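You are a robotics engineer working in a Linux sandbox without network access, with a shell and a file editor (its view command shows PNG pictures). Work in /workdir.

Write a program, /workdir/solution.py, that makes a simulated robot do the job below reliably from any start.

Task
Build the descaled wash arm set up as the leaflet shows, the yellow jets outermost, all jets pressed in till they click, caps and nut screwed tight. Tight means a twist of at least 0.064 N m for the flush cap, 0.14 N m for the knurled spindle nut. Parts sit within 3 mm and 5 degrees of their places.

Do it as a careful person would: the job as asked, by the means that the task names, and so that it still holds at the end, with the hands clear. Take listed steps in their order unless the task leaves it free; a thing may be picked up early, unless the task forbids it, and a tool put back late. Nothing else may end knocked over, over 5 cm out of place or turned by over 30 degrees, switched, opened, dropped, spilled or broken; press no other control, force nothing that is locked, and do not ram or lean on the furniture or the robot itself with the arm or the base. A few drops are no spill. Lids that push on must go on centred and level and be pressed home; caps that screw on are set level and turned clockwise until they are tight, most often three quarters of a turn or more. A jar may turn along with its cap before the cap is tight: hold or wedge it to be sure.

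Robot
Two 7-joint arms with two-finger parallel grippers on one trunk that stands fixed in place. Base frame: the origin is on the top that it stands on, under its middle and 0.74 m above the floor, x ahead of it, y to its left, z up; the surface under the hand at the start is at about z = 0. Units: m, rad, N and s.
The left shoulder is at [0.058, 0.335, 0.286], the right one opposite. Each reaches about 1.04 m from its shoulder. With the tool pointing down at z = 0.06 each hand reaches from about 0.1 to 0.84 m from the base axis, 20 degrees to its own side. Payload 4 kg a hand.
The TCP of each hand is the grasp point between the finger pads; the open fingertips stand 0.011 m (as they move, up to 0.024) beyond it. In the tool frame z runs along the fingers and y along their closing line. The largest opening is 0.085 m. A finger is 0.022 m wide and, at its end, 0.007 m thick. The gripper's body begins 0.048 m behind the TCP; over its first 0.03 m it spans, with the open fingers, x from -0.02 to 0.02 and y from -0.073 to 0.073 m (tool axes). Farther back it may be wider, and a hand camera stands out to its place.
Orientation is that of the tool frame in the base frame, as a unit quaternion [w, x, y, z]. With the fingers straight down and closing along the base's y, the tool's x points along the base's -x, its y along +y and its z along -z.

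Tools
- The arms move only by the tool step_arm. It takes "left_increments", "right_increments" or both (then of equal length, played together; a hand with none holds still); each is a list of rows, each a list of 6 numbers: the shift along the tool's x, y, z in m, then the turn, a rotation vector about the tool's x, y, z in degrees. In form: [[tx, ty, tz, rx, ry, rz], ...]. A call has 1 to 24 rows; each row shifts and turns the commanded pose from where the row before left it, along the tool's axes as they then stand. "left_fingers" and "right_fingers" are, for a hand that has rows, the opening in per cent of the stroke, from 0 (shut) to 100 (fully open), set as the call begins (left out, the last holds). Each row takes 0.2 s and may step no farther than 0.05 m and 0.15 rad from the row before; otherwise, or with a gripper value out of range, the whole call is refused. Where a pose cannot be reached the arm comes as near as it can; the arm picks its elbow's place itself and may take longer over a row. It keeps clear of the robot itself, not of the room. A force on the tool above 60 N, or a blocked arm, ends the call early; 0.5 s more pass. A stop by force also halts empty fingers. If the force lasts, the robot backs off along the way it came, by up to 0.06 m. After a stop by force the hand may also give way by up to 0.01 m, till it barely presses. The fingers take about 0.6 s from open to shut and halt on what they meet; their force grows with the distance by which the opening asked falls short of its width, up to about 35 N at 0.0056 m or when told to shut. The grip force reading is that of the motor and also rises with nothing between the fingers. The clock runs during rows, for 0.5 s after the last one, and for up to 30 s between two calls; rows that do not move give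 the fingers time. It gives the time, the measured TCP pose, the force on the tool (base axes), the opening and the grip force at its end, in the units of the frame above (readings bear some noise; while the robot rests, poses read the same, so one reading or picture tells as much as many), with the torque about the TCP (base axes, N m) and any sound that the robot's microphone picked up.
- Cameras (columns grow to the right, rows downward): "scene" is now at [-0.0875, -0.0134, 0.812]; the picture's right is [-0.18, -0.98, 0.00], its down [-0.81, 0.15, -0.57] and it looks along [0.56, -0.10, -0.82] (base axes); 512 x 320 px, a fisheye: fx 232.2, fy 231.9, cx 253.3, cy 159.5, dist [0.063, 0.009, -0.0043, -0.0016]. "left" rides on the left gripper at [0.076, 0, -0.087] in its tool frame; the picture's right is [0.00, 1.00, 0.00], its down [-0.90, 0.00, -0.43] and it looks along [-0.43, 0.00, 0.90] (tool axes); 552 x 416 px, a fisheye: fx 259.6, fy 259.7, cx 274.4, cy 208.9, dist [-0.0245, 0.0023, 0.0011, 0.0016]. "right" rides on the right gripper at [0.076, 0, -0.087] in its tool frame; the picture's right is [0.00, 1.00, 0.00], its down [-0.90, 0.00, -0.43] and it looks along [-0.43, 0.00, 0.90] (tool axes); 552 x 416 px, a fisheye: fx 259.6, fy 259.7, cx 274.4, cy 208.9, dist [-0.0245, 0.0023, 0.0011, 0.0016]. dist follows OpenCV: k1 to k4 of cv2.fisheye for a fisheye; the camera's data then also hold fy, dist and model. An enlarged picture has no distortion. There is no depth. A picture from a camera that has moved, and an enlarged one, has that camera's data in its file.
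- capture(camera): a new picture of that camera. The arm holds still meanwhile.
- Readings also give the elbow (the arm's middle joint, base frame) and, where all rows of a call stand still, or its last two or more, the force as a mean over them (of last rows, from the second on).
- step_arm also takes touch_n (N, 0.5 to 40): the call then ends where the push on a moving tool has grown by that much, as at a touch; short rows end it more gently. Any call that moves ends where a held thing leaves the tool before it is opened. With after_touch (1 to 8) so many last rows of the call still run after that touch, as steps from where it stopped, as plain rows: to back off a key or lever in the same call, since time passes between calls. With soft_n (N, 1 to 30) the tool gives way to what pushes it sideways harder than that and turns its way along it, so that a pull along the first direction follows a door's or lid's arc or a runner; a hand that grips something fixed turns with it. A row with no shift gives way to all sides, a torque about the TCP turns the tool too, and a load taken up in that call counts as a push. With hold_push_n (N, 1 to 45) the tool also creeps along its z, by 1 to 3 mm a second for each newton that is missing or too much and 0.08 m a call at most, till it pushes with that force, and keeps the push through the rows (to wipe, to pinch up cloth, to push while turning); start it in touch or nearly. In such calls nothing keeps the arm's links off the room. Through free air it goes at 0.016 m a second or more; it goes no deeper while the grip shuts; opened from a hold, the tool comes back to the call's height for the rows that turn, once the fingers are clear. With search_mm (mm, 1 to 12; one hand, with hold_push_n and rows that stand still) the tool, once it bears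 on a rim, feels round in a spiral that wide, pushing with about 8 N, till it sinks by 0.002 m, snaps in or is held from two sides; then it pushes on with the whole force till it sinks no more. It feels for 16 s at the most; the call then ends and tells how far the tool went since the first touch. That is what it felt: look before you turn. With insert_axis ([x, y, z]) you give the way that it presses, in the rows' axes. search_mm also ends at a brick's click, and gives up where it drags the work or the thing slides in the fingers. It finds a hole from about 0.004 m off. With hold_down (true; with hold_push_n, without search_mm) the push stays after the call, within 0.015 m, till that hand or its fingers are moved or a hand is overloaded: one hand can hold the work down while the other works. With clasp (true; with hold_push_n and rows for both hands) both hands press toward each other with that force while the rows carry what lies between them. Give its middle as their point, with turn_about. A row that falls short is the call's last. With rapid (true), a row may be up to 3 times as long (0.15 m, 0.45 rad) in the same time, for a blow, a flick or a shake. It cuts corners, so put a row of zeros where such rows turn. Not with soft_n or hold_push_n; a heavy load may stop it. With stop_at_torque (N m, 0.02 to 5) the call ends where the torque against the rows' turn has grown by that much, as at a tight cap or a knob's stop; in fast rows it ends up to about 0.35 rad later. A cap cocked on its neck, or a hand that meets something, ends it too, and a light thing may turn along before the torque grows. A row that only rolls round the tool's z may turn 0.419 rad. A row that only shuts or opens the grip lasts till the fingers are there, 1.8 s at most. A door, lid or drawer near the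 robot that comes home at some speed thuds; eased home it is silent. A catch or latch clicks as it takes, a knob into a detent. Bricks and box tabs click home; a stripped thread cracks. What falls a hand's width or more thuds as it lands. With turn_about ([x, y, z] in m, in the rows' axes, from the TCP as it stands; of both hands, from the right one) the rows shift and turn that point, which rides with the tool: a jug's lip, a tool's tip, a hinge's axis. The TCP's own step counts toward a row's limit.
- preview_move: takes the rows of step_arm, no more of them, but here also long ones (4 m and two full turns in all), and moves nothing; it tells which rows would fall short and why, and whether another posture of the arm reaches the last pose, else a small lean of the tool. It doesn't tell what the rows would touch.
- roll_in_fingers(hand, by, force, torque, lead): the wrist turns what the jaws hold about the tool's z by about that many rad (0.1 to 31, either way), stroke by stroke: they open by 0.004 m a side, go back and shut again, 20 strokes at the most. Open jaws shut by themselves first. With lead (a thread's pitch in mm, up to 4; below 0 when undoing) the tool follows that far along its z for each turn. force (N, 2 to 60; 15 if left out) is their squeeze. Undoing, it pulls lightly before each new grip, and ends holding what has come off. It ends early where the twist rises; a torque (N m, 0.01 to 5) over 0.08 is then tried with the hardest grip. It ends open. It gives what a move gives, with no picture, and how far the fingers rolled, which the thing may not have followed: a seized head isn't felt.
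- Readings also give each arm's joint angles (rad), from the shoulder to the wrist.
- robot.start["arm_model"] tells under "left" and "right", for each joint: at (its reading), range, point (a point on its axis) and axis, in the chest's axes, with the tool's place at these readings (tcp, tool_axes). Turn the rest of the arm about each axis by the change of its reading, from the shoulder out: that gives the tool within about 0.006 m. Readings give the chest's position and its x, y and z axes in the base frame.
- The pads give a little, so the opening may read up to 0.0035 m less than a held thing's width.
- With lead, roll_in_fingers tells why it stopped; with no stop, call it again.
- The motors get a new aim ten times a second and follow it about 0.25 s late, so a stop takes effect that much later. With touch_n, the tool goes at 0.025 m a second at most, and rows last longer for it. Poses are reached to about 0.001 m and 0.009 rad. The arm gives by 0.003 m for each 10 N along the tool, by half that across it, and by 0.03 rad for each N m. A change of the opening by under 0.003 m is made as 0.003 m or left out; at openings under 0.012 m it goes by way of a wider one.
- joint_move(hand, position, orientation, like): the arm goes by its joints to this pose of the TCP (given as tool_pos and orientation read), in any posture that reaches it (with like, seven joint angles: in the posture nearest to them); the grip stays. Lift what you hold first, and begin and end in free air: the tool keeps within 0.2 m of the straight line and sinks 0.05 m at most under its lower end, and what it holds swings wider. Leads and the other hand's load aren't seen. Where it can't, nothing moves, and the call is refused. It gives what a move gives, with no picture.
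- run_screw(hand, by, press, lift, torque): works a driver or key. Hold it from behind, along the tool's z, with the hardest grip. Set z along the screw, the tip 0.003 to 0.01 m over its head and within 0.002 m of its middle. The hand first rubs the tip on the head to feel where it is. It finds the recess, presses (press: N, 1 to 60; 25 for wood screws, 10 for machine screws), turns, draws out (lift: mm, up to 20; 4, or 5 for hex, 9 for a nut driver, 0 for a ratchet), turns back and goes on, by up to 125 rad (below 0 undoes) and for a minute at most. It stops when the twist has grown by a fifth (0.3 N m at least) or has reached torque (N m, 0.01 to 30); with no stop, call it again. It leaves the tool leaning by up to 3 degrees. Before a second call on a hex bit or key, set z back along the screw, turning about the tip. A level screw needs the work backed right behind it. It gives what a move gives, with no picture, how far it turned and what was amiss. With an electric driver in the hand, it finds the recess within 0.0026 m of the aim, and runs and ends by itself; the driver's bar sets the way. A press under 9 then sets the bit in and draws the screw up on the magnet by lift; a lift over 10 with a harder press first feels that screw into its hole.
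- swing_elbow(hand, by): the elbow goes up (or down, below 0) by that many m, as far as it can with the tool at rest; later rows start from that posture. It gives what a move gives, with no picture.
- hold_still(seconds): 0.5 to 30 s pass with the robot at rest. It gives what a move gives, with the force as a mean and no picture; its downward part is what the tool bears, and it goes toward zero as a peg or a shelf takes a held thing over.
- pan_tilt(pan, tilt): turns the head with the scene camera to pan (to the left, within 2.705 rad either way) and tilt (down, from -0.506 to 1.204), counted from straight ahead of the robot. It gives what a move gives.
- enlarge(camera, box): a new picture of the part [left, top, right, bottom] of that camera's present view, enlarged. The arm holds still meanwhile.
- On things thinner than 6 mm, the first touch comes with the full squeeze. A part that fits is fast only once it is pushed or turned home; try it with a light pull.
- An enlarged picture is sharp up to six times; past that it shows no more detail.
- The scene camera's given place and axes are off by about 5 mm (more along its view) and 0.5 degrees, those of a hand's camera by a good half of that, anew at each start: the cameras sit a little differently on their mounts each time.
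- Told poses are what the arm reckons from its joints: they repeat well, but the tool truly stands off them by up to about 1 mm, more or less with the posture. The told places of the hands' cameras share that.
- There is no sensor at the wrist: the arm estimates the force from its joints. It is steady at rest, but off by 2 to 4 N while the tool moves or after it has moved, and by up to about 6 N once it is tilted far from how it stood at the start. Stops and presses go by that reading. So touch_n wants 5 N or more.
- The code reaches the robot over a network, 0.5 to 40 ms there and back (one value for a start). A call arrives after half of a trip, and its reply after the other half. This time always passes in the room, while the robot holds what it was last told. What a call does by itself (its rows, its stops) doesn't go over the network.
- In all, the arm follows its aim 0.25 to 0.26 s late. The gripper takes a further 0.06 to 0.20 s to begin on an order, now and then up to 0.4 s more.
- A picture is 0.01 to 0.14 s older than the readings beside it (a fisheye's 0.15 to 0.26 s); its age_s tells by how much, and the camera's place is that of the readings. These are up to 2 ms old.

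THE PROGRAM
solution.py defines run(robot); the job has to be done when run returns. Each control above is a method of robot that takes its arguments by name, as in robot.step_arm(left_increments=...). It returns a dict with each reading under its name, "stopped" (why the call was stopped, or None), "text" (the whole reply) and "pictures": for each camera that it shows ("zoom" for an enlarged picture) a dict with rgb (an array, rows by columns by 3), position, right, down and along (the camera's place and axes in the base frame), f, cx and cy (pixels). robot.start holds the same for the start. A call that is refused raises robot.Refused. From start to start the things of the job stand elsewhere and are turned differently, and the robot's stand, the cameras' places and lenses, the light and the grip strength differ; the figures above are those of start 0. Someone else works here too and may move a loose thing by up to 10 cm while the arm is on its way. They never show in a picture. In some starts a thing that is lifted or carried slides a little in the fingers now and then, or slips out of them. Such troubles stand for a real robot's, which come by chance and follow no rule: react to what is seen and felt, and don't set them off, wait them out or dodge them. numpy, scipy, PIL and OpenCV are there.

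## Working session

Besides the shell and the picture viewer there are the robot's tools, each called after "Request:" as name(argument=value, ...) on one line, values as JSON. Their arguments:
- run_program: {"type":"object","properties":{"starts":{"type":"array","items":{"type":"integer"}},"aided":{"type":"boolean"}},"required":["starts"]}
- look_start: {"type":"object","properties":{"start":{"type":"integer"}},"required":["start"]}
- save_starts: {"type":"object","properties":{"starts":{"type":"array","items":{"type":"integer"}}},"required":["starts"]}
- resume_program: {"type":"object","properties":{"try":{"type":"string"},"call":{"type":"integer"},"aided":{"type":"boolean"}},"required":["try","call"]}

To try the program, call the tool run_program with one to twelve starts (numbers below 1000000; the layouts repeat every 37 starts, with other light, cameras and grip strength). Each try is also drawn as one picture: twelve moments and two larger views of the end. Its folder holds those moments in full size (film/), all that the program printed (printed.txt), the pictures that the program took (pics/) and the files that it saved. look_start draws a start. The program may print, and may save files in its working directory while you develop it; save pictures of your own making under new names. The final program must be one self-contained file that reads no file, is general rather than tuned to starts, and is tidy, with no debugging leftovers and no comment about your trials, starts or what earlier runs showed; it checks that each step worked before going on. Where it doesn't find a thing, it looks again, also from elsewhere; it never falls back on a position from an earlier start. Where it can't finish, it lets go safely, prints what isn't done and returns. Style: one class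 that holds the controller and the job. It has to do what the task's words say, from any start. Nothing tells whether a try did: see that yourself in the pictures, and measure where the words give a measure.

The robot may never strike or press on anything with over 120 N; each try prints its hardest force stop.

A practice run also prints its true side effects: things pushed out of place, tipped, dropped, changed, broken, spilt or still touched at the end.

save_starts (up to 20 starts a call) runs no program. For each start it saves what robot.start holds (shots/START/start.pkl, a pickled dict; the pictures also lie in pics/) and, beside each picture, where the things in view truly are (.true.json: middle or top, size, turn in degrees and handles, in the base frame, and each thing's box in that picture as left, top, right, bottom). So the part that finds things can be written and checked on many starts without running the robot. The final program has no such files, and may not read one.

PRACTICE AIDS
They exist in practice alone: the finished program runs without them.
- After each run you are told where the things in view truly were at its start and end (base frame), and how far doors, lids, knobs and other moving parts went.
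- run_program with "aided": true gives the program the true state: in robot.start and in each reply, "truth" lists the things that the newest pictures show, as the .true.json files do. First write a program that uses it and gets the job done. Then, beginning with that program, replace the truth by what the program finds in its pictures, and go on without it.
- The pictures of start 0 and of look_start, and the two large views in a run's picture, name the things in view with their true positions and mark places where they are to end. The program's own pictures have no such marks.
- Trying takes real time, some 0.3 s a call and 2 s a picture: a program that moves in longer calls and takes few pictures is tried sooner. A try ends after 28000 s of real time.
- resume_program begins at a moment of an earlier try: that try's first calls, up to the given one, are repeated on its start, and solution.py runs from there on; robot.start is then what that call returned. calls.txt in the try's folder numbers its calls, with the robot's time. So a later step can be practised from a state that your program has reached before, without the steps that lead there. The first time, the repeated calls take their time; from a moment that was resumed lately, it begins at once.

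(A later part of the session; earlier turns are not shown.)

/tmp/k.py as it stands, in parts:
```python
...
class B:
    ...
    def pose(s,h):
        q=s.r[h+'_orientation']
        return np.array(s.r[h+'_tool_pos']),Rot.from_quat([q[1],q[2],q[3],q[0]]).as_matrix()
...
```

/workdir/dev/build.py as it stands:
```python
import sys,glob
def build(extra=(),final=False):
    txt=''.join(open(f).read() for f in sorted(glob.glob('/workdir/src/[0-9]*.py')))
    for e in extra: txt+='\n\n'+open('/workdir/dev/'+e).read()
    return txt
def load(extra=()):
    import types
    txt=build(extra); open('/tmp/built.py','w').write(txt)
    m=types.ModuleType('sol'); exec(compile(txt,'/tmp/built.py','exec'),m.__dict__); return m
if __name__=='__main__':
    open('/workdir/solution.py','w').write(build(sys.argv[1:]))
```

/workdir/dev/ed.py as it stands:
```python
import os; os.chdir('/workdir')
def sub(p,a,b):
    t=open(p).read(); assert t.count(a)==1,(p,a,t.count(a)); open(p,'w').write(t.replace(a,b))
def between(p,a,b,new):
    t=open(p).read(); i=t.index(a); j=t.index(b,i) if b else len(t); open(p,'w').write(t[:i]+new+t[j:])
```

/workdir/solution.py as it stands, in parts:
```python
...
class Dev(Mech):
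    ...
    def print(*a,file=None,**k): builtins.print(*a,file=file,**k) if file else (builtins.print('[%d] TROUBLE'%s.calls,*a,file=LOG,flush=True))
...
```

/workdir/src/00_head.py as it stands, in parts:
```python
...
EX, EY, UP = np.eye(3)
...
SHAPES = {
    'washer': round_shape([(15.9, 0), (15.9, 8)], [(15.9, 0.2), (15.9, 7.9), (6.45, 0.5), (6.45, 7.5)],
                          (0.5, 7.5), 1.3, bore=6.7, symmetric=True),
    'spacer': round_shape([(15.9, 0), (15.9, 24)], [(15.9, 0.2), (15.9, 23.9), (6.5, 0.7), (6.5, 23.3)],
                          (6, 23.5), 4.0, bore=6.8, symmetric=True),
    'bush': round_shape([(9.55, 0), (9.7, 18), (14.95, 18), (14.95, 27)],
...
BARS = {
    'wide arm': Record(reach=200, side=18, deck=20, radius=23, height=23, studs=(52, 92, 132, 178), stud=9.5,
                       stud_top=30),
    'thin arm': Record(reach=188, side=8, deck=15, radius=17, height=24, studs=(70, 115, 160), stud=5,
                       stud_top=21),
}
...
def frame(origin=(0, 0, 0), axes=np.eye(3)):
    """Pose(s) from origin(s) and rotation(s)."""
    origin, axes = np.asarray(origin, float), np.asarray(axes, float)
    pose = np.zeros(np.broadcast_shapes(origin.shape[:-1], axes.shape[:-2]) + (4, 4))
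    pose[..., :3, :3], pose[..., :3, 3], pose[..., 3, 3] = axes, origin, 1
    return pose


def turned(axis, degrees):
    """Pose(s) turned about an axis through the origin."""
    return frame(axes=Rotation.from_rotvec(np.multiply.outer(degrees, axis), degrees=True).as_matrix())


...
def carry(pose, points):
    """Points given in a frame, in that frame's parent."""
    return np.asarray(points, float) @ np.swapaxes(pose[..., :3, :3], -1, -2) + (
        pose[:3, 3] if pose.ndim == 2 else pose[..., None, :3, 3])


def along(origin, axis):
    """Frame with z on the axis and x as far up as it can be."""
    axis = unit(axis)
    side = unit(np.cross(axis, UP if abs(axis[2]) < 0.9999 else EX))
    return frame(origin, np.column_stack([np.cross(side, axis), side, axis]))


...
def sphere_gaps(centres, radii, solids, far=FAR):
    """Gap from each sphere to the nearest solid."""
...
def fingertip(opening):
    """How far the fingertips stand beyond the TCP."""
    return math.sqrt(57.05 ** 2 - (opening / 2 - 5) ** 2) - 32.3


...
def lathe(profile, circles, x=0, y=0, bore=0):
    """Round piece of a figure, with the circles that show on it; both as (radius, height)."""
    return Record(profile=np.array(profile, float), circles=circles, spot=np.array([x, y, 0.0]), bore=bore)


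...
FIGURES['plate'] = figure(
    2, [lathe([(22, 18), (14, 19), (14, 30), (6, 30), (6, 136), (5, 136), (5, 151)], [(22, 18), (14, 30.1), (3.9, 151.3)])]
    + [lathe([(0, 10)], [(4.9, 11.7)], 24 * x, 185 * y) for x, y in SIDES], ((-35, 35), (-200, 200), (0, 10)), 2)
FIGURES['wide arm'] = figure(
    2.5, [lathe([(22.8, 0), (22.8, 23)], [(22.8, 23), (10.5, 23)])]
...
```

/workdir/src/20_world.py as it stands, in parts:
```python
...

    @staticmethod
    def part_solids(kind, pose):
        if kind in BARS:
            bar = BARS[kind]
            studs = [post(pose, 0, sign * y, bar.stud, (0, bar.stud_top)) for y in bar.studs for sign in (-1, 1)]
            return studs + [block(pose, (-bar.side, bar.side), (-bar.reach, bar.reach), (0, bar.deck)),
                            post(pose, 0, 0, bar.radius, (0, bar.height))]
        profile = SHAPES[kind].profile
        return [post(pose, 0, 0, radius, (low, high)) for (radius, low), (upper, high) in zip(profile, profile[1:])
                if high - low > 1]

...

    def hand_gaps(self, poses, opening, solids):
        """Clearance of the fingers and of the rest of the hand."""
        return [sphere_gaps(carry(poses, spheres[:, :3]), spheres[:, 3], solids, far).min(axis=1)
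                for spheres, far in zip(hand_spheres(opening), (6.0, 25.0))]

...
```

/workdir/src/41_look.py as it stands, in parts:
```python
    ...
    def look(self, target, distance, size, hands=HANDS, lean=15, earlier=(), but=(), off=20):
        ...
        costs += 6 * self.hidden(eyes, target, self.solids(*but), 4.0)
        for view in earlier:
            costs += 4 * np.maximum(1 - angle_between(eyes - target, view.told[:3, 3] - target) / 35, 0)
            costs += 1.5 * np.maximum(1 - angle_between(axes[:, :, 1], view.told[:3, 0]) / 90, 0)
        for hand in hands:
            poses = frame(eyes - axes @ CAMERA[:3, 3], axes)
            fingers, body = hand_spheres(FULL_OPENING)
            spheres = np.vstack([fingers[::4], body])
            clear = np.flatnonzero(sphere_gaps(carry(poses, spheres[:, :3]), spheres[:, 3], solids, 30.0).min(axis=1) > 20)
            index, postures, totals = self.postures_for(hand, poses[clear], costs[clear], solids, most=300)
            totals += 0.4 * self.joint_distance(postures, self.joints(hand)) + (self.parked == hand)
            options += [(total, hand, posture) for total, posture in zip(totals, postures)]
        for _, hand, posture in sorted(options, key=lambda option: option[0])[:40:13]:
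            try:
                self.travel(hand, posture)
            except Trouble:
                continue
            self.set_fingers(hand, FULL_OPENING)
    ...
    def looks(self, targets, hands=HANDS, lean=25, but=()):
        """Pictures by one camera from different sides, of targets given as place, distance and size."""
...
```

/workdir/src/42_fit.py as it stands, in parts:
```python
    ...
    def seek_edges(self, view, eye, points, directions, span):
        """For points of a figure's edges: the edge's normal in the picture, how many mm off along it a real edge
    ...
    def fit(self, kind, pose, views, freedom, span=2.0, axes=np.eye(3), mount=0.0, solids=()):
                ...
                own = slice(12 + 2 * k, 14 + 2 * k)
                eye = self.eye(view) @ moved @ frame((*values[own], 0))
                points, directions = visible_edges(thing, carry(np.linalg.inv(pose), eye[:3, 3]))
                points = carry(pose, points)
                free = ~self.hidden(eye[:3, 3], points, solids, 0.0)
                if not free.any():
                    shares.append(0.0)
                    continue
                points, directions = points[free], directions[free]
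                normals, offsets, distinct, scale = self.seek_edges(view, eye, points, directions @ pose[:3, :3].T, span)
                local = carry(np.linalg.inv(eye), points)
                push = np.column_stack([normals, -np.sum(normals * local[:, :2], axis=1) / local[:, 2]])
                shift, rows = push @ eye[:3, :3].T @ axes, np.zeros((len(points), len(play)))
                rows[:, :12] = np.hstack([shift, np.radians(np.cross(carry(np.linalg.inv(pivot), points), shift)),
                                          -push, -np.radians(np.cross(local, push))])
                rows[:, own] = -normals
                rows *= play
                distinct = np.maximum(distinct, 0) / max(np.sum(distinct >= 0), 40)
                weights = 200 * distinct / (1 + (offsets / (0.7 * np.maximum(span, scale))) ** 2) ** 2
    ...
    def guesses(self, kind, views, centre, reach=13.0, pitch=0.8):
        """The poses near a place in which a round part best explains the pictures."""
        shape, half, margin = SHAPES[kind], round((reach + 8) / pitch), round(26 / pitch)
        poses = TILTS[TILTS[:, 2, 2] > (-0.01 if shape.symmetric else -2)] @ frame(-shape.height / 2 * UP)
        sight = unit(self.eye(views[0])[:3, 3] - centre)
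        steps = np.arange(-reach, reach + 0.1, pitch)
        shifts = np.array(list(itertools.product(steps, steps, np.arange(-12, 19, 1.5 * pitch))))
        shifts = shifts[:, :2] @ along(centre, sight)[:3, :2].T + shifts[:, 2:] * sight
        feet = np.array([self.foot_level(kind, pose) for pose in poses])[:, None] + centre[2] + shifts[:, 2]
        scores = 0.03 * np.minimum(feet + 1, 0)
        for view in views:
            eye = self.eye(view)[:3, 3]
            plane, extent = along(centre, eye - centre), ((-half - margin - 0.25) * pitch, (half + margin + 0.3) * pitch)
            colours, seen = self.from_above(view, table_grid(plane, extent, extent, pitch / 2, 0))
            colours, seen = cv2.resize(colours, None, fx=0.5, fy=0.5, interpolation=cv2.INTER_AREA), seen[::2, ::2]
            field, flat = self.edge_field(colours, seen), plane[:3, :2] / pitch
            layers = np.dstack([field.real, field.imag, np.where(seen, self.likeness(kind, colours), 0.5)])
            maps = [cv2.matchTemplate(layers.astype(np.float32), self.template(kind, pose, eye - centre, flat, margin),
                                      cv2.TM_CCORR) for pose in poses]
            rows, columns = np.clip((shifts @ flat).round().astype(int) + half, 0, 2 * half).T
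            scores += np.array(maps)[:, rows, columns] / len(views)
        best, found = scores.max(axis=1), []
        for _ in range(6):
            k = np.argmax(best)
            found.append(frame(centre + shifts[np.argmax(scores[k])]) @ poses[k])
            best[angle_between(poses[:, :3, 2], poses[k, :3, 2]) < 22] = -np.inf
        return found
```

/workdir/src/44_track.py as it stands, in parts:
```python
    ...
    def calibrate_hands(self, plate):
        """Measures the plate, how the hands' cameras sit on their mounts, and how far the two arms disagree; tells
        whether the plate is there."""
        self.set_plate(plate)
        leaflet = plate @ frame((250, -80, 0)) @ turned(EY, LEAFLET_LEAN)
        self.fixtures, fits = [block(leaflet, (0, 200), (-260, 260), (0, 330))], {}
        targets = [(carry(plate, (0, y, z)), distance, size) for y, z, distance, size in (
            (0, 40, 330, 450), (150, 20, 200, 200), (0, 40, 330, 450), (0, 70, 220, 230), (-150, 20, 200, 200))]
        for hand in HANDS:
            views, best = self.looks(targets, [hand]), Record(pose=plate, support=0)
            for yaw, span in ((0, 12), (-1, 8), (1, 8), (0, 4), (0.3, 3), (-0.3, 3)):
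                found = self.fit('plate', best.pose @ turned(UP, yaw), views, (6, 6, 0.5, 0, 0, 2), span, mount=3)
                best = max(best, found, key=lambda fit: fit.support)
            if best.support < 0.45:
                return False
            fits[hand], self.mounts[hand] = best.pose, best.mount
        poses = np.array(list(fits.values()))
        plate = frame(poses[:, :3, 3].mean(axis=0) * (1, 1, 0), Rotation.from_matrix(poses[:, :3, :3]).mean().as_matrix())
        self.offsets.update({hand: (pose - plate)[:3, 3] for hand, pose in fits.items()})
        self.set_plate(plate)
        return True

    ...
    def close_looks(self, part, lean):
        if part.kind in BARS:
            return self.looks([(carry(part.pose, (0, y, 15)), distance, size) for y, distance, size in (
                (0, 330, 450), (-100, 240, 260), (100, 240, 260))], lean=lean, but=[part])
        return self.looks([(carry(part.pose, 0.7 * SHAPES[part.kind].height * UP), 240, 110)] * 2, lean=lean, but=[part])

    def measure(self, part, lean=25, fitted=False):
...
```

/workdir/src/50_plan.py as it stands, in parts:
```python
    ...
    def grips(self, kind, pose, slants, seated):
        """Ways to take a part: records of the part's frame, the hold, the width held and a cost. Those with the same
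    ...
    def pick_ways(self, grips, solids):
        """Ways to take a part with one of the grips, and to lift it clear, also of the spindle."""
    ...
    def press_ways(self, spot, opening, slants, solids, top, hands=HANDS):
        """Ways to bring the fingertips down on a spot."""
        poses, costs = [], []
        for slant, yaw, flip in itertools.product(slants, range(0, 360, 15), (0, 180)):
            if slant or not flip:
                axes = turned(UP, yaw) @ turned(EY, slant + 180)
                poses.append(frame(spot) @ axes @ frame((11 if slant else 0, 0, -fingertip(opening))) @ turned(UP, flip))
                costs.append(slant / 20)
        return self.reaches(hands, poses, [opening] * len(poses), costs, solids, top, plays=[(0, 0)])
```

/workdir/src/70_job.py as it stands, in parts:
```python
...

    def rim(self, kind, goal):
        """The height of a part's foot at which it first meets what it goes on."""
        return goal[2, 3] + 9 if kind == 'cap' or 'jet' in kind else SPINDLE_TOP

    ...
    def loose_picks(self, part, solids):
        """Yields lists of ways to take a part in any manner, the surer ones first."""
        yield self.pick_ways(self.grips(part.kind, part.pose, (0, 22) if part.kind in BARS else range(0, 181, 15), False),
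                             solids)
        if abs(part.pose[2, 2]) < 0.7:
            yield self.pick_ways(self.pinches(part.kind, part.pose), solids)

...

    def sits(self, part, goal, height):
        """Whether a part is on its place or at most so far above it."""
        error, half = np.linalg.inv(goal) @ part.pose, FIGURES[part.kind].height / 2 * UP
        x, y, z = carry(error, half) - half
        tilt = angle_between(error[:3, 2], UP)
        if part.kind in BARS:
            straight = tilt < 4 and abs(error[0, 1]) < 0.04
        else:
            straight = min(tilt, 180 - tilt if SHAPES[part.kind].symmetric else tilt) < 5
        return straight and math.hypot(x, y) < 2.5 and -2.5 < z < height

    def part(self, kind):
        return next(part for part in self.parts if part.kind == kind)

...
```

```bash
cd /workdir; cat > /tmp/e.py <<'EOF'
from ed import *
sub('src/00_head.py','''    2, [lathe([(22, 18), (14, 19), (14, 30), (6, 30), (6, 136), (5, 136), (5, 151)], [(22, 18), (14, 30.1), (3.9, 151.3)])]
''','''    2, [lathe([(22, 18), (14, 19), (14, 30), (6, 30), (6, 136), (5, 136), (5, 151)],
              [(22, 18), (14, 30.1), (3.9, 151.3)])]
''')
sub('src/41_look.py','''            clear = np.flatnonzero(sphere_gaps(carry(poses, spheres[:, :3]), spheres[:, 3], solids, 30.0).min(axis=1) > 20)
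''','''            clear = sphere_gaps(carry(poses, spheres[:, :3]), spheres[:, 3], solids, 30.0).min(axis=1) > 20
''')
sub('src/42_fit.py','''                points, directions = points[free], directions[free]
                normals, offsets, distinct, scale = self.seek_edges(view, eye, points, directions @ pose[:3, :3].T, span)
''','''                points, directions = points[free], directions[free] @ pose[:3, :3].T
                normals, offsets, distinct, scale = self.seek_edges(view, eye, points, directions, span)
''')
sub('src/42_fit.py','''        for view in views:
            eye = self.eye(view)[:3, 3]
            plane, extent = along(centre, eye - centre), ((-half - margin - 0.25) * pitch, (half + margin + 0.3) * pitch)
''','''        extent = (-half - margin - 0.25) * pitch, (half + margin + 0.3) * pitch
        for view in views:
            eye = self.eye(view)[:3, 3]
            plane = along(centre, eye - centre)
''')
sub('src/44_track.py','''        plate = frame(poses[:, :3, 3].mean(axis=0) * (1, 1, 0), Rotation.from_matrix(poses[:, :3, :3]).mean().as_matrix())
''','''        axes = Rotation.from_matrix(poses[:, :3, :3]).mean().as_matrix()
        plate = frame(poses[:, :3, 3].mean(axis=0) * (1, 1, 0), axes)
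''')
sub('src/44_track.py','''        return self.looks([(carry(part.pose, 0.7 * SHAPES[part.kind].height * UP), 240, 110)] * 2, lean=lean, but=[part])
''','''        target = carry(part.pose, 0.7 * SHAPES[part.kind].height * UP)
        return self.looks([(target, 240, 110)] * 2, lean=lean, but=[part])
''')
sub('src/50_plan.py','''                axes = turned(UP, yaw) @ turned(EY, slant + 180)
                poses.append(frame(spot) @ axes @ frame((11 if slant else 0, 0, -fingertip(opening))) @ turned(UP, flip))
''','''                tips = frame(spot) @ turned(UP, yaw) @ turned(EY, slant + 180)
                poses.append(tips @ frame((11 if slant else 0, 0, -fingertip(opening))) @ turned(UP, flip))
''')
sub('src/70_job.py','''        yield self.pick_ways(self.grips(part.kind, part.pose, (0, 22) if part.kind in BARS else range(0, 181, 15), False),
                             solids)
''','''        slants = (0, 22) if part.kind in BARS else range(0, 181, 15)
        yield self.pick_ways(self.grips(part.kind, part.pose, slants, False), solids)
''')
EOF
./pp /tmp/e.py; python3 dev/build.py; awk 'length>120 {print FILENAME":"FNR": "length}' solution.py; awk 'BEGIN{b=0} /^$/{b++; next} {if(b>=2 && $0 ~ /^    /) print NR": double blank before "$0; if (b==0 && $0 ~ /^    (def|@|# ----)/ && prev !~ /^    @/ && prev !~ /^class/) print NR": no blank before "$0; b=0; prev=$0}' solution.py
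cat > /tmp/unused.py <<'EOF'
import ast,re,collections
t=open('/workdir/solution.py').read(); tree=ast.parse(t)
names=collections.Counter()
for n in ast.walk(tree):
    if isinstance(n,ast.Name) and isinstance(n.ctx,ast.Load): names[n.id]+=1
    if isinstance(n,ast.Attribute) and isinstance(n.ctx,ast.Load): names[n.attr]+=1
for n in ast.walk(tree):
    if isinstance(n,ast.FunctionDef):
        if not names[n.name]: print('unused func',n.name)
        loads={x.id for x in ast.walk(n) if isinstance(x,ast.Name) and isinstance(x.ctx,ast.Load)}
        stores={x.id for x in ast.walk(n) if isinstance(x,ast.Name) and isinstance(x.ctx,ast.Store)}|{a.arg for a in n.args.args}
        if stores-loads-{'_'}: print(n.name,'unused',stores-loads-{'_'})
    if isinstance(n,ast.keyword) and n.arg and not names[n.arg]: print('kw',n.arg,n.value.lineno)
for n in tree.body:
    if isinstance(n,ast.Assign):
        for x in ast.walk(n.targets[0]):
            if isinstance(x,ast.Name) and not names[x.id]: print('unused const',x.id)
EOF
python3 /tmp/unused.py
```

```text
831: double blank before     # ---- Fitting figures to the edges in pictures
1443: double blank before     # ---- Taking and setting down
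1688: double blank before     # ---- The job
unused func __init__
part_solids unused {'upper'}
hand_gaps unused {'self'}
look unused {'index'}
rim unused {'self'}
sits unused {'self'}
kw indexing 737
kw key 1109
kw key 1124
kw key 1375
kw touch_n 1486
kw hold_push_n 1599
kw search_mm 1599
kw insert_axis 1599
kw key 1630
kw keepdims 95
kw endpoint 282
kw position 604
kw orientation 605
kw like 605
kw keepdims 706
kw endpoint 716
kw borderType 743
kw key 810
kw key 1102
kw key 1117
kw key 1193
kw touch_n 1449
kw by 1672
kw torque 1673
kw lead 1673
kw key 1744
kw key 1800
kw hold_push_n 1841
kw stop_at_torque 1841
kw indexing 130
kw fx 960
kw fy 960
kw interpolation 960
kw dtype 986
kw key 1156
kw key 1231
kw key 1234
kw key 1527
kw endpoint 213
kw indices 559
kw return_predecessors 559
kw axis1 1350
kw axis2 1350
kw key 1429
kw return_index 512
kw initial 515
kw keepdims 368
```

```bash
cd /workdir; cat > /tmp/e.py <<'EOF'
from ed import *
import glob
for f in sorted(glob.glob('src/*.py')):
    t=open(f).read().strip('\n')+'\n'
    if not f.endswith('00_head.py'): t='\n'+t
    open(f,'w').write(t)
sub('src/20_world.py','for (radius, low), (upper, high) in zip(profile, profile[1:])','for (radius, low), (_, high) in zip(profile, profile[1:])')
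sub('src/20_world.py','    def hand_gaps(self, poses','    @staticmethod\n    def hand_gaps(poses')
sub('src/41_look.py','index, postures, totals = self.postures_for','_, postures, totals = self.postures_for')
sub('src/70_job.py','    def rim(self, kind','    @staticmethod\n    def rim(kind')
sub('src/70_job.py','    def sits(self, part','    @staticmethod\n    def sits(part')
EOF
./pp /tmp/e.py; python3 dev/build.py; awk 'BEGIN{b=0} /^$/{b++; next} {if(b>=2 && $0 ~ /^    /) print NR": double blank before "$0; if (b==0 && $0 ~ /^    (def|@|# ----)/ && prev !~ /^    @/ && prev !~ /^class/) print NR": no blank before "$0; b=0; prev=$0}' solution.py; sed -n 283,296p solution.py; ./mk; tail -3 solution.py
```

```text
CAMERA = frame((76, 0, -87)) @ turned(EY, -25.5) @ turned(UP, 90)  # a hand camera in the tool frame


class Trouble(Exception):
    """A step did not work."""

class WashArmJob:
    def __init__(self, robot):
        self.robot, self.state = robot, robot.start
        self.random = np.random.default_rng(0)
        self.arms = {hand: self.arm_geometry(hand) for hand in HANDS}
        self.mounts = {camera: np.eye(4) for camera in HANDS + ('scene',)}
        self.offsets = {camera: np.zeros(3) for camera in self.mounts}  # how far told places are off
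        self.plate = None
    LOG.close(); LEGS.close()
import sys
RESUME=None
```

```bash
cd /workdir; sed -i '1s/^$/\n/' src/10_kin.py; ./mk; sed -n 285,292p solution.py
```

```text
class Trouble(Exception):
    """A step did not work."""


class WashArmJob:
    def __init__(self, robot):
        self.robot, self.state = robot, robot.start
```

Request:
run_program(starts=[10,15,16,17,18,20,21,24,37,38,40,41], aided=true)

```text
start 10: the program ran to its end; ended at 2404 s after 1258 calls; force stops 0; side effects: none; picture: runs/033_start10/film.png
truly, at the start (base frame, m): wide wash arm middle [0.367, 0.295, 0.029], turned -100.0 degrees; thin rinse arm middle [0.436, 0.283, 0.026], turned -100.0 degrees; thrust washer middle [0.077, 0.436, 0.004], turned -152.0 degrees; thrust washer middle [0.408, 0.729, 0.004], turned -163.0 degrees; hub bush middle [0.405, 0.58, 0.022], turned 60.0 degrees; hub bush middle [0.264, 0.359, 0.024], turned -110.0 degrees; hub spacer middle [0.55, 0.64, 0.012], turned 8.0 degrees; drive jet middle [0.202, 0.281, 0.01], turned 42.0 degrees; wash jet middle [0.429, 0.037, 0.018], turned -102.0 degrees; wash jet middle [0.155, 0.134, 0.01], turned -70.0 degrees; wash jet middle [0.506, -0.122, 0.01], turned 147.0 degrees; wash jet middle [0.323, 0.045, 0.018], turned -110.0 degrees; drive jet middle [0.216, -0.111, 0.01], turned 4.0 degrees; flush cap middle [0.244, 0.199, 0.019], turned 50.0 degrees; flush cap middle [0.379, -0.122, 0.009], turned 176.0 degrees; knurled spindle nut middle [0.249, 0.642, 0.019], turned -106.0 degrees
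truly, at the end (base frame, m): wide wash arm middle [0.26, 0.28, 0.053], turned -90.0 degrees; thin rinse arm middle [0.26, 0.281, 0.107], turned -90.0 degrees; thrust washer middle [0.26, 0.28, 0.034], turned -143.0 degrees; thrust washer middle [0.26, 0.28, 0.132], turned 116.0 degrees; hub bush middle [0.26, 0.28, 0.058], turned -60.0 degrees; hub bush middle [0.26, 0.28, 0.115], turned -67.0 degrees; hub spacer middle [0.26, 0.28, 0.083], turned -98.0 degrees; drive jet middle [0.26, 0.148, 0.072], turned -39.0 degrees; wash jet middle [0.26, 0.188, 0.072], turned -17.0 degrees; wash jet middle [0.26, 0.228, 0.072], turned -75.0 degrees; wash jet middle [0.26, 0.372, 0.072], turned 14.0 degrees; wash jet middle [0.26, 0.332, 0.072], turned 30.0 degrees; drive jet middle [0.26, 0.412, 0.072], turned 55.0 degrees; flush cap middle [0.259, 0.102, 0.067], turned 10.0 degrees; flush cap middle [0.261, 0.458, 0.067], turned -11.0 degrees; knurled spindle nut middle [0.26, 0.28, 0.148], turned -135.0 degrees
DONE

start 15: the program ran to its end; ended at 2306 s after 1215 calls; force stops 0; side effects: none; picture: runs/033_start15/film.png
truly, at the start (base frame, m): wide wash arm middle [0.371, 0.091, 0.029], turned -96.0 degrees; thin rinse arm middle [0.441, 0.083, 0.026], turned -96.0 degrees; thrust washer middle [0.268, 0.117, 0.014], turned -30.0 degrees; thrust washer middle [0.098, 0.108, 0.004], turned -104.0 degrees; hub bush middle [0.299, 0.362, 0.022], turned 131.0 degrees; hub bush middle [0.103, 0.179, 0.014], turned 126.0 degrees; hub spacer middle [0.206, 0.552, 0.012], turned 180.0 degrees; drive jet middle [0.343, -0.301, 0.01], turned 24.0 degrees; wash jet middle [0.248, 0.043, 0.02], turned -20.0 degrees; wash jet middle [0.156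, -0.261, 0.01], turned 69.0 degrees; wash jet middle [0.172, -0.062, 0.01], turned 146.0 degrees; wash jet middle [0.322, 0.024, 0.01], turned 29.0 degrees; drive jet middle [0.455, -0.331, 0.01], turned -142.0 degrees; flush cap middle [0.584, -0.222, 0.009], turned -6.0 degrees; flush cap middle [0.413, -0.217, 0.017], turned 11.0 degrees; knurled spindle nut middle [0.367, 0.499, 0.011], turned 58.0 degrees
truly, at the end (base frame, m): wide wash arm middle [0.26, 0.08, 0.053], turned -90.0 degrees; thin rinse arm middle [0.26, 0.08, 0.107], turned -90.0 degrees; thrust washer middle [0.261, 0.08, 0.034], turned -30.0 degrees; thrust washer middle [0.26, 0.08, 0.132], turned -129.0 degrees; hub bush middle [0.26, 0.08, 0.115], turned 160.0 degrees; hub bush middle [0.26, 0.08, 0.058], turned -172.0 degrees; hub spacer middle [0.261, 0.08, 0.083], turned 104.0 degrees; drive jet middle [0.26, 0.212, 0.072], turned 5.0 degrees; wash jet middle [0.26, 0.132, 0.072], turned -23.0 degrees; wash jet middle [0.26, -0.012, 0.072], turned -30.0 degrees; wash jet middle [0.26, 0.028, 0.072], turned -31.0 degrees; wash jet middle [0.26, 0.172, 0.072], turned -161.0 degrees; drive jet middle [0.26, -0.052, 0.072], turned -30.0 degrees; flush cap middle [0.261, 0.258, 0.067], turned 70.0 degrees; flush cap middle [0.26, -0.098, 0.067], turned 41.0 degrees; knurled spindle nut middle [0.26, 0.08, 0.148], turned -125.0 degrees
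DONE

start 16: the program ran to its end; ended at 2668 s after 1417 calls; force stops 0; side effects: none; picture: runs/033_start16/film.png
truly, at the start (base frame, m): wide wash arm middle [0.366, 0.276, 0.029], turned -93.0 degrees; thin rinse arm middle [0.435, 0.272, 0.026], turned -93.0 degrees; thrust washer middle [0.412, 0.734, 0.004], turned 93.0 degrees; thrust washer middle [0.228, 0.629, 0.012], turned 129.0 degrees; hub bush middle [0.184, 0.721, 0.014], turned 145.0 degrees; hub bush middle [0.326, 0.616, 0.022], turned 79.0 degrees; hub spacer middle [0.323, 0.711, 0.012], turned -125.0 degrees; drive jet middle [0.444, 0.015, 0.009], turned 40.0 degrees; wash jet middle [0.295, 0.204, 0.019], turned -130.0 degrees; wash jet middle [0.208, 0.102, 0.01], turned 158.0 degrees; wash jet middle [0.274, 0.156, 0.02], turned -31.0 degrees; wash jet middle [0.297, -0.122, 0.018], turned 142.0 degrees; drive jet middle [0.247, -0.187, 0.009], turned 14.0 degrees; flush cap middle [0.077, 0.123, 0.009], turned -3.0 degrees; flush cap middle [0.47, -0.089, 0.015], turned 174.0 degrees; knurled spindle nut middle [0.534, 0.644, 0.011], turned -144.0 degrees
truly, at the end (base frame, m): wide wash arm middle [0.26, 0.28, 0.053], turned -90.0 degrees; thin rinse arm middle [0.259, 0.281, 0.107], turned -90.0 degrees; thrust washer middle [0.26, 0.28, 0.132], turned 63.0 degrees; thrust washer middle [0.26, 0.28, 0.034], turned 47.0 degrees; hub bush middle [0.26, 0.28, 0.115], turned 150.0 degrees; hub bush middle [0.26, 0.281, 0.058], turned 2.0 degrees; hub spacer middle [0.26, 0.281, 0.083], turned 86.0 degrees; drive jet middle [0.259, 0.148, 0.072], turned -25.0 degrees; wash jet middle [0.26, 0.188, 0.072], turned -101.0 degrees; wash jet middle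 [0.26, 0.228, 0.072], turned -36.0 degrees; wash jet middle [0.26, 0.332, 0.072], turned -18.0 degrees; wash jet middle [0.26, 0.372, 0.072], turned 15.0 degrees; drive jet middle [0.26, 0.412, 0.072], turned -132.0 degrees; flush cap middle [0.259, 0.102, 0.067], turned -16.0 degrees; flush cap middle [0.26, 0.458, 0.067], turned -127.0 degrees; knurled spindle nut middle [0.26, 0.28, 0.148], turned -176.0 degrees
DONE

start 17: the program ran to its end; ended at 2337 s after 1239 calls; force stops 0; side effects: none; picture: runs/033_start17/film.png
truly, at the start (base frame, m): wide wash arm middle [0.37, -0.004, 0.029], turned -88.0 degrees; thin rinse arm middle [0.44, -0.002, 0.026], turned -88.0 degrees; thrust washer middle [0.295, 0.285, 0.012], turned -94.0 degrees; thrust washer middle [0.182, 0.039, 0.004], turned -17.0 degrees; hub bush middle [0.166, 0.257, 0.014], turned 166.0 degrees; hub bush middle [0.289, 0.154, 0.024], turned 42.0 degrees; hub spacer middle [0.173, 0.132, 0.012], turned 83.0 degrees; drive jet middle [0.264, -0.08, 0.02], turned 172.0 degrees; wash jet middle [0.25, -0.132, 0.02], turned 10.0 degrees; wash jet middle [0.48, -0.383, 0.01], turned -87.0 degrees; wash jet middle [0.152, -0.195, 0.01], turned -56.0 degrees; wash jet middle [0.263, -0.418, 0.01], turned -13.0 degrees; drive jet middle [0.184, -0.123, 0.01], turned -78.0 degrees; flush cap middle [0.528, -0.265, 0.009], turned -61.0 degrees; flush cap middle [0.101, -0.169, 0.009], turned 169.0 degrees; knurled spindle nut middle [0.568, 0.344, 0.011], turned -56.0 degrees
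truly, at the end (base frame, m): wide wash arm middle [0.26, -0.02, 0.053], turned -90.0 degrees; thin rinse arm middle [0.261, -0.021, 0.107], turned -90.0 degrees; thrust washer middle [0.26, -0.02, 0.132], turned -109.0 degrees; thrust washer middle [0.26, -0.02, 0.034], turned -17.0 degrees; hub bush middle [0.26, -0.02, 0.115], turned -103.0 degrees; hub bush middle [0.26, -0.02, 0.058], turned -19.0 degrees; hub spacer middle [0.26, -0.02, 0.083], turned 53.0 degrees; drive jet middle [0.26, 0.112, 0.072], turned 7.0 degrees; wash jet middle [0.26, -0.072, 0.072], turned -53.0 degrees; wash jet middle [0.26, 0.072, 0.072], turned 14.0 degrees; wash jet middle [0.26, 0.032, 0.072], turned 0.0 degrees; wash jet middle [0.26, -0.112, 0.072], turned -30.0 degrees; drive jet middle [0.26, -0.152, 0.072], turned -179.0 degrees; flush cap middle [0.261, 0.158, 0.067], turned -5.0 degrees; flush cap middle [0.259, -0.198, 0.067], turned -158.0 degrees; knurled spindle nut middle [0.26, -0.02, 0.148], turned -116.0 degrees
DONE

start 18: the program ran to its end; ended at 2475 s after 1335 calls; force stops 0; side effects: none; picture: runs/033_start18/film.png
truly, at the start (base frame, m): wide wash arm middle [0.376, -0.004, 0.029], turned -90.0 degrees; thin rinse arm middle [0.446, -0.004, 0.026], turned -90.0 degrees; thrust washer middle [0.383, 0.404, 0.004], turned -3.0 degrees; thrust washer middle [0.091, 0.103, 0.004], turned -98.0 degrees; hub bush middle [0.434, 0.266, 0.022], turned -20.0 degrees; hub bush middle [0.545, 0.259, 0.014], turned 137.0 degrees; hub spacer middle [0.451, 0.394, 0.012], turned 136.0 degrees; drive jet middle [0.313, -0.312, 0.018], turned -119.0 degrees; wash jet middle [0.416, -0.433, 0.01], turned 147.0 degrees; wash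 jet middle [0.469, -0.443, 0.01], turned 26.0 degrees; wash jet middle [0.276, -0.08, 0.02], turned 146.0 degrees; wash jet middle [0.254, -0.397, 0.01], turned -27.0 degrees; drive jet middle [0.182, -0.243, 0.01], turned 114.0 degrees; flush cap middle [0.226, -0.347, 0.017], turned -14.0 degrees; flush cap middle [0.514, -0.322, 0.009], turned -170.0 degrees; knurled spindle nut middle [0.316, 0.275, 0.019], turned -133.0 degrees
truly, at the end (base frame, m): wide wash arm middle [0.26, -0.021, 0.053], turned -90.0 degrees; thin rinse arm middle [0.261, -0.02, 0.107], turned -90.0 degrees; thrust washer middle [0.26, -0.02, 0.132], turned -101.0 degrees; thrust washer middle [0.26, -0.02, 0.034], turned -121.0 degrees; hub bush middle [0.26, -0.02, 0.058], turned -96.0 degrees; hub bush middle [0.261, -0.02, 0.115], turned 154.0 degrees; hub spacer middle [0.26, -0.02, 0.083], turned 61.0 degrees; drive jet middle [0.261, 0.111, 0.072], turned -17.0 degrees; wash jet middle [0.26, 0.031, 0.072], turned 15.0 degrees; wash jet middle [0.26, -0.113, 0.072], turned -15.0 degrees; wash jet middle [0.26, -0.073, 0.072], turned 8.0 degrees; wash jet middle [0.26, 0.071, 0.072], turned -150.0 degrees; drive jet middle [0.26, -0.153, 0.072], turned -15.0 degrees; flush cap middle [0.259, -0.199, 0.067], turned 18.0 degrees; flush cap middle [0.261, 0.157, 0.067], turned -99.0 degrees; knurled spindle nut middle [0.26, -0.02, 0.148], turned -148.0 degrees
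DONE

start 20: the program ran to its end; ended at 2692 s after 1392 calls; force stops 1, the hardest at 60 N; side effects: none; picture: runs/033_start20/film.png
truly, at the start (base frame, m): wide wash arm middle [0.332, 0.077, 0.029], turned -89.0 degrees; thin rinse arm middle [0.402, 0.078, 0.026], turned -89.0 degrees; thrust washer middle [0.543, 0.401, 0.004], turned -129.0 degrees; thrust washer middle [0.141, 0.139, 0.004], turned 162.0 degrees; hub bush middle [0.062, 0.228, 0.014], turned -65.0 degrees; hub bush middle [0.318, 0.501, 0.014], turned -157.0 degrees; hub spacer middle [0.315, 0.378, 0.02], turned 104.0 degrees; drive jet middle [0.165, -0.341, 0.01], turned 159.0 degrees; wash jet middle [0.125, -0.113, 0.01], turned 148.0 degrees; wash jet middle [0.107, 0.08, 0.01], turned 20.0 degrees; wash jet middle [0.233, -0.221, 0.018], turned 81.0 degrees; wash jet middle [0.231, 0.043, 0.02], turned -157.0 degrees; drive jet middle [0.205, -0.347, 0.01], turned 36.0 degrees; flush cap middle [0.113, -0.032, 0.009], turned 143.0 degrees; flush cap middle [0.332, -0.331, 0.009], turned 159.0 degrees; knurled spindle nut middle [0.4, 0.307, 0.016], turned -131.0 degrees
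truly, at the end (base frame, m): wide wash arm middle [0.21, 0.081, 0.053], turned -90.0 degrees; thin rinse arm middle [0.211, 0.08, 0.107], turned -90.0 degrees; thrust washer middle [0.21, 0.08, 0.132], turned 152.0 degrees; thrust washer middle [0.21, 0.08, 0.034], turned 154.0 degrees; hub bush middle [0.21, 0.081, 0.115], turned -60.0 degrees; hub bush middle [0.21, 0.081, 0.058], turned 146.0 degrees; hub spacer middle [0.21, 0.08, 0.083], turned 74.0 degrees; drive jet middle [0.21, 0.213, 0.072], turned -9.0 degrees; wash jet middle [0.21, -0.011, 0.072], turned -175.0 degrees; wash jet middle [0.21, 0.173, 0.072], turned 47.0 degrees; wash jet middle [0.21, 0.029, 0.072], turned -29.0 degrees; wash jet middle [0.21, 0.133, 0.072], turned 24.0 degrees; drive jet middle [0.21, -0.051, 0.072], turned -30.0 degrees; flush cap middle [0.21, -0.097, 0.067], turned 173.0 degrees; flush cap middle [0.21, 0.259, 0.067], turned -156.0 degrees; knurled spindle nut middle [0.21, 0.08, 0.148], turned -159.0 degrees
DONE

start 21: the program ran to its end; ended at 2407 s after 1278 calls; force stops 0; side effects: none; picture: runs/033_start21/film.png
truly, at the start (base frame, m): wide wash arm middle [0.358, -0.12, 0.029], turned -90.0 degrees; thin rinse arm middle [0.428, -0.12, 0.026], turned -90.0 degrees; thrust washer middle [0.133, 0.246, 0.004], turned -111.0 degrees; thrust washer middle [0.255, 0.191, 0.012], turned 36.0 degrees; hub bush middle [0.167, 0.133, 0.014], turned -1.0 degrees; hub bush middle [0.552, 0.102, 0.014], turned -151.0 degrees; hub spacer middle [0.214, -0.127, 0.018], turned -164.0 degrees; drive jet middle [0.359, -0.363, 0.018], turned -150.0 degrees; wash jet middle [0.45, -0.515, 0.01], turned 12.0 degrees; wash jet middle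 [0.293, -0.223, 0.02], turned 79.0 degrees; wash jet middle [0.27, -0.337, 0.009], turned -78.0 degrees; wash jet middle [0.426, -0.343, 0.01], turned -172.0 degrees; drive jet middle [0.469, -0.134, 0.01], turned -13.0 degrees; flush cap middle [0.411, -0.426, 0.017], turned 43.0 degrees; flush cap middle [0.244, -0.213, 0.019], turned -29.0 degrees; knurled spindle nut middle [0.424, 0.109, 0.016], turned 43.0 degrees
truly, at the end (base frame, m): wide wash arm middle [0.26, -0.12, 0.053], turned -90.0 degrees; thin rinse arm middle [0.26, -0.12, 0.107], turned -90.0 degrees; thrust washer middle [0.26, -0.12, 0.132], turned -13.0 degrees; thrust washer middle [0.26, -0.12, 0.034], turned -60.0 degrees; hub bush middle [0.26, -0.12, 0.058], turned -106.0 degrees; hub bush middle [0.26, -0.12, 0.115], turned 150.0 degrees; hub spacer middle [0.26, -0.12, 0.083], turned -165.0 degrees; drive jet middle [0.26, -0.252, 0.072], turned -30.0 degrees; wash jet middle [0.26, -0.028, 0.072], turned 15.0 degrees; wash jet middle [0.26, -0.068, 0.072], turned 54.0 degrees; wash jet middle [0.26, -0.172, 0.072], turned -79.0 degrees; wash jet middle [0.26, -0.212, 0.072], turned -132.0 degrees; drive jet middle [0.26, 0.012, 0.072], turned 150.0 degrees; flush cap middle [0.26, 0.058, 0.067], turned 150.0 degrees; flush cap middle [0.26, -0.298, 0.067], turned -16.0 degrees; knurled spindle nut middle [0.26, -0.12, 0.148], turned 18.0 degrees
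DONE

start 24: the program ran to its end; ended at 2388 s after 1304 calls; force stops 0; side effects: none; picture: runs/033_start24/film.png
truly, at the start (base frame, m): wide wash arm middle [0.358, 0.03, 0.029], turned -90.0 degrees; thin rinse arm middle [0.428, 0.03, 0.026], turned -90.0 degrees; thrust washer middle [0.596, 0.353, 0.004], turned -21.0 degrees; thrust washer middle [0.245, 0.147, 0.014], turned 155.0 degrees; hub bush middle [0.157, 0.217, 0.014], turned -61.0 degrees; hub bush middle [0.509, 0.336, 0.014], turned -158.0 degrees; hub spacer middle [0.212, 0.446, 0.012], turned -154.0 degrees; drive jet middle [0.483, -0.073, 0.01], turned 16.0 degrees; wash jet middle [0.404, -0.371, 0.012], turned -70.0 degrees; wash jet middle [0.302, -0.191, 0.01], turned 165.0 degrees; wash jet middle [0.521, -0.224, 0.01], turned 61.0 degrees; wash jet middle [0.477, -0.391, 0.01], turned -96.0 degrees; drive jet middle [0.262, -0.247, 0.018], turned -116.0 degrees; flush cap middle [0.17, -0.37, 0.009], turned -45.0 degrees; flush cap middle [0.599, -0.233, 0.009], turned 153.0 degrees; knurled spindle nut middle [0.098, 0.221, 0.011], turned 33.0 degrees
truly, at the end (base frame, m): wide wash arm middle [0.26, 0.03, 0.053], turned -90.0 degrees; thin rinse arm middle [0.26, 0.03, 0.107], turned -90.0 degrees; thrust washer middle [0.26, 0.03, 0.132], turned -96.0 degrees; thrust washer middle [0.26, 0.03, 0.034], turned 119.0 degrees; hub bush middle [0.26, 0.03, 0.058], turned -46.0 degrees; hub bush middle [0.26, 0.03, 0.115], turned 143.0 degrees; hub spacer middle [0.261, 0.03, 0.083], turned -79.0 degrees; drive jet middle [0.261, 0.162, 0.072], turned -71.0 degrees; wash jet middle [0.26, -0.022, 0.072], turned -87.0 degrees; wash jet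 middle [0.26, -0.062, 0.072], turned 9.0 degrees; wash jet middle [0.261, 0.122, 0.072], turned 59.0 degrees; wash jet middle [0.26, 0.082, 0.072], turned -110.0 degrees; drive jet middle [0.26, -0.102, 0.072], turned -30.0 degrees; flush cap middle [0.261, 0.208, 0.067], turned 138.0 degrees; flush cap middle [0.259, -0.148, 0.067], turned -130.0 degrees; knurled spindle nut middle [0.26, 0.03, 0.148], turned -65.0 degrees
DONE

start 37: the program ran to its end; ended at 2413 s after 1326 calls; force stops 0; side effects: none; picture: runs/033_start37/film.png
truly, at the start (base frame, m): wide wash arm middle [0.373, -0.03, 0.029], turned -93.0 degrees; thin rinse arm middle [0.443, -0.033, 0.026], turned -93.0 degrees; thrust washer middle [0.531, 0.34, 0.004], turned -180.0 degrees; thrust washer middle [0.171, 0.4, 0.004], turned 118.0 degrees; hub bush middle [0.406, 0.424, 0.014], turned 34.0 degrees; hub bush middle [0.238, 0.294, 0.022], turned 86.0 degrees; hub spacer middle [0.567, 0.177, 0.012], turned 72.0 degrees; drive jet middle [0.163, -0.09, 0.01], turned -24.0 degrees; wash jet middle [0.259, -0.137, 0.02], turned 116.0 degrees; wash jet middle [0.453, -0.433, 0.01], turned 115.0 degrees; wash jet middle [0.254, -0.205, 0.02], turned -86.0 degrees; wash jet middle [0.251, -0.056, 0.02], turned 156.0 degrees; drive jet middle [0.39, -0.314, 0.018], turned -131.0 degrees; flush cap middle [0.403, -0.428, 0.009], turned 18.0 degrees; flush cap middle [0.316, -0.443, 0.009], turned 100.0 degrees; knurled spindle nut middle [0.1, 0.07, 0.011], turned 51.0 degrees
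truly, at the end (base frame, m): wide wash arm middle [0.26, -0.019, 0.053], turned -90.0 degrees; thin rinse arm middle [0.261, -0.02, 0.107], turned -90.0 degrees; thrust washer middle [0.26, -0.02, 0.132], turned 92.0 degrees; thrust washer middle [0.26, -0.02, 0.034], turned -45.0 degrees; hub bush middle [0.26, -0.02, 0.115], turned -73.0 degrees; hub bush middle [0.26, -0.02, 0.058], turned -4.0 degrees; hub spacer middle [0.26, -0.02, 0.083], turned 12.0 degrees; drive jet middle [0.26, 0.113, 0.072], turned 36.0 degrees; wash jet middle [0.26, 0.033, 0.072], turned 5.0 degrees; wash jet middle [0.26, 0.073, 0.072], turned -162.0 degrees; wash jet middle [0.26, -0.071, 0.072], turned 170.0 degrees; wash jet middle [0.26, -0.111, 0.072], turned 137.0 degrees; drive jet middle [0.26, -0.151, 0.072], turned 0.0 degrees; flush cap middle [0.261, 0.159, 0.067], turned 108.0 degrees; flush cap middle [0.259, -0.197, 0.067], turned 178.0 degrees; knurled spindle nut middle [0.26, -0.02, 0.148], turned -111.0 degrees
DONE

start 38: the program ran to its end; ended at 2371 s after 1226 calls; force stops 0; side effects: none; picture: runs/033_start38/film.png
truly, at the start (base frame, m): wide wash arm middle [0.186, -0.043, 0.02], turned -97.0 degrees; thin rinse arm middle [0.343, 0.002, 0.026], turned -80.0 degrees; thrust washer middle [0.464, 0.165, 0.004], turned 3.0 degrees; thrust washer middle [0.278, 0.269, 0.012], turned -68.0 degrees; hub bush middle [0.17, 0.314, 0.014], turned -80.0 degrees; hub bush middle [0.342, 0.252, 0.022], turned 35.0 degrees; hub spacer middle [0.375, 0.411, 0.012], turned 9.0 degrees; drive jet middle [0.377, -0.447, 0.01], turned 84.0 degrees; wash jet middle [0.323, -0.45, 0.01], turned 96.0 degrees; wash jet middle [0.488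, -0.336, 0.01], turned 161.0 degrees; wash jet middle [0.304, -0.4, 0.01], turned -13.0 degrees; wash jet middle [0.526, -0.315, 0.01], turned 50.0 degrees; drive jet middle [0.428, -0.017, 0.015], turned 117.0 degrees; flush cap middle [0.452, -0.165, 0.009], turned 17.0 degrees; flush cap middle [0.346, -0.326, 0.017], turned 20.0 degrees; knurled spindle nut middle [0.144, 0.208, 0.011], turned -173.0 degrees
truly, at the end (base frame, m): wide wash arm middle [0.26, -0.019, 0.053], turned -90.0 degrees; thin rinse arm middle [0.26, -0.02, 0.107], turned -90.0 degrees; thrust washer middle [0.26, -0.02, 0.034], turned -21.0 degrees; thrust washer middle [0.26, -0.021, 0.132], turned -84.0 degrees; hub bush middle [0.26, -0.02, 0.115], turned -19.0 degrees; hub bush middle [0.26, -0.02, 0.058], turned -25.0 degrees; hub spacer middle [0.26, -0.02, 0.083], turned -111.0 degrees; drive jet middle [0.261, 0.113, 0.072], turned 15.0 degrees; wash jet middle [0.26, -0.111, 0.072], turned -165.0 degrees; wash jet middle [0.26, -0.071, 0.072], turned 0.0 degrees; wash jet middle [0.26, 0.073, 0.072], turned -9.0 degrees; wash jet middle [0.26, 0.033, 0.072], turned -19.0 degrees; drive jet middle [0.26, -0.151, 0.072], turned 27.0 degrees; flush cap middle [0.261, 0.159, 0.067], turned 93.0 degrees; flush cap middle [0.26, -0.197, 0.067], turned 67.0 degrees; knurled spindle nut middle [0.26, -0.02, 0.148], turned -103.0 degrees
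DONE

start 40: the program ran to its end; ended at 2219 s after 1147 calls; force stops 0; side effects: none; picture: runs/033_start40/film.png
truly, at the start (base frame, m): wide wash arm middle [0.355, -0.012, 0.029], turned -90.0 degrees; thin rinse arm middle [0.425, -0.012, 0.026], turned -90.0 degrees; thrust washer middle [0.277, 0.035, 0.014], turned 160.0 degrees; thrust washer middle [0.261, 0.301, 0.012], turned -55.0 degrees; hub bush middle [0.357, 0.385, 0.014], turned 54.0 degrees; hub bush middle [0.07, 0.095, 0.014], turned 128.0 degrees; hub spacer middle [0.514, 0.204, 0.012], turned 19.0 degrees; drive jet middle [0.476, -0.066, 0.01], turned -68.0 degrees; wash jet middle [0.345, -0.362, 0.018], turned 157.0 degrees; wash jet middle [0.162, -0.034, 0.01], turned -178.0 degrees; wash jet middle [0.196, -0.189, 0.01], turned 170.0 degrees; wash jet middle [0.432, -0.274, 0.018], turned 155.0 degrees; drive jet middle [0.39, -0.413, 0.01], turned -114.0 degrees; flush cap middle [0.309, -0.289, 0.017], turned 130.0 degrees; flush cap middle [0.191, -0.254, 0.014], turned -81.0 degrees; knurled spindle nut middle [0.286, 0.415, 0.011], turned -87.0 degrees
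truly, at the end (base frame, m): wide wash arm middle [0.26, -0.02, 0.053], turned -90.0 degrees; thin rinse arm middle [0.26, -0.02, 0.107], turned -90.0 degrees; thrust washer middle [0.26, -0.02, 0.034], turned 144.0 degrees; thrust washer middle [0.26, -0.02, 0.132], turned -54.0 degrees; hub bush middle [0.26, -0.02, 0.115], turned -51.0 degrees; hub bush middle [0.26, -0.02, 0.058], turned 113.0 degrees; hub spacer middle [0.261, -0.02, 0.083], turned -27.0 degrees; drive jet middle [0.26, -0.152, 0.072], turned -30.0 degrees; wash jet middle [0.26, -0.112, 0.072], turned -4.0 degrees; wash jet middle [0.26, 0.072, 0.072], turned 40.0 degrees; wash jet middle [0.26, -0.072, 0.072], turned -165.0 degrees; wash jet middle [0.26, 0.032, 0.072], turned 0.0 degrees; drive jet middle [0.261, 0.112, 0.072], turned 15.0 degrees; flush cap middle [0.261, 0.158, 0.067], turned 176.0 degrees; flush cap middle [0.26, -0.198, 0.067], turned -14.0 degrees; knurled spindle nut middle [0.26, -0.02, 0.148], turned 138.0 degrees
DONE

start 41: the program ran to its end; ended at 2168 s after 1163 calls; force stops 0; side effects: none; picture: runs/033_start41/film.png
truly, at the start (base frame, m): wide wash arm middle [0.358, 0.08, 0.029], turned -90.0 degrees; thin rinse arm middle [0.454, 0.077, 0.021], turned -83.0 degrees; thrust washer middle [0.12, 0.115, 0.004], turned -138.0 degrees; thrust washer middle [0.463, 0.325, 0.009], turned 116.0 degrees; hub bush middle [0.331, 0.512, 0.014], turned -137.0 degrees; hub bush middle [0.234, 0.373, 0.022], turned -5.0 degrees; hub spacer middle [0.332, 0.318, 0.02], turned 119.0 degrees; drive jet middle [0.357, -0.219, 0.018], turned -66.0 degrees; wash jet middle [0.468, -0.141, 0.01], turned 14.0 degrees; wash jet middle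 [0.209, -0.308, 0.01], turned 42.0 degrees; wash jet middle [0.279, -0.323, 0.009], turned 123.0 degrees; wash jet middle [0.451, -0.295, 0.01], turned -82.0 degrees; drive jet middle [0.519, -0.309, 0.01], turned -104.0 degrees; flush cap middle [0.354, -0.338, 0.009], turned 97.0 degrees; flush cap middle [0.125, -0.213, 0.009], turned -90.0 degrees; knurled spindle nut middle [0.255, 0.421, 0.019], turned 13.0 degrees
truly, at the end (base frame, m): wide wash arm middle [0.26, 0.08, 0.053], turned -90.0 degrees; thin rinse arm middle [0.261, 0.08, 0.107], turned -90.0 degrees; thrust washer middle [0.26, 0.08, 0.034], turned -178.0 degrees; thrust washer middle [0.26, 0.081, 0.132], turned 34.0 degrees; hub bush middle [0.26, 0.08, 0.115], turned 134.0 degrees; hub bush middle [0.26, 0.08, 0.058], turned 34.0 degrees; hub spacer middle [0.26, 0.08, 0.083], turned 98.0 degrees; drive jet middle [0.259, -0.052, 0.072], turned -16.0 degrees; wash jet middle [0.26, 0.028, 0.072], turned -34.0 degrees; wash jet middle [0.26, 0.132, 0.072], turned -1.0 degrees; wash jet middle [0.26, -0.012, 0.072], turned 161.0 degrees; wash jet middle [0.26, 0.172, 0.072], turned -4.0 degrees; drive jet middle [0.261, 0.212, 0.072], turned -15.0 degrees; flush cap middle [0.261, 0.258, 0.067], turned -96.0 degrees; flush cap middle [0.259, -0.098, 0.067], turned -70.0 degrees; knurled spindle nut middle [0.26, 0.08, 0.148], turned 79.0 degrees
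DONE
```

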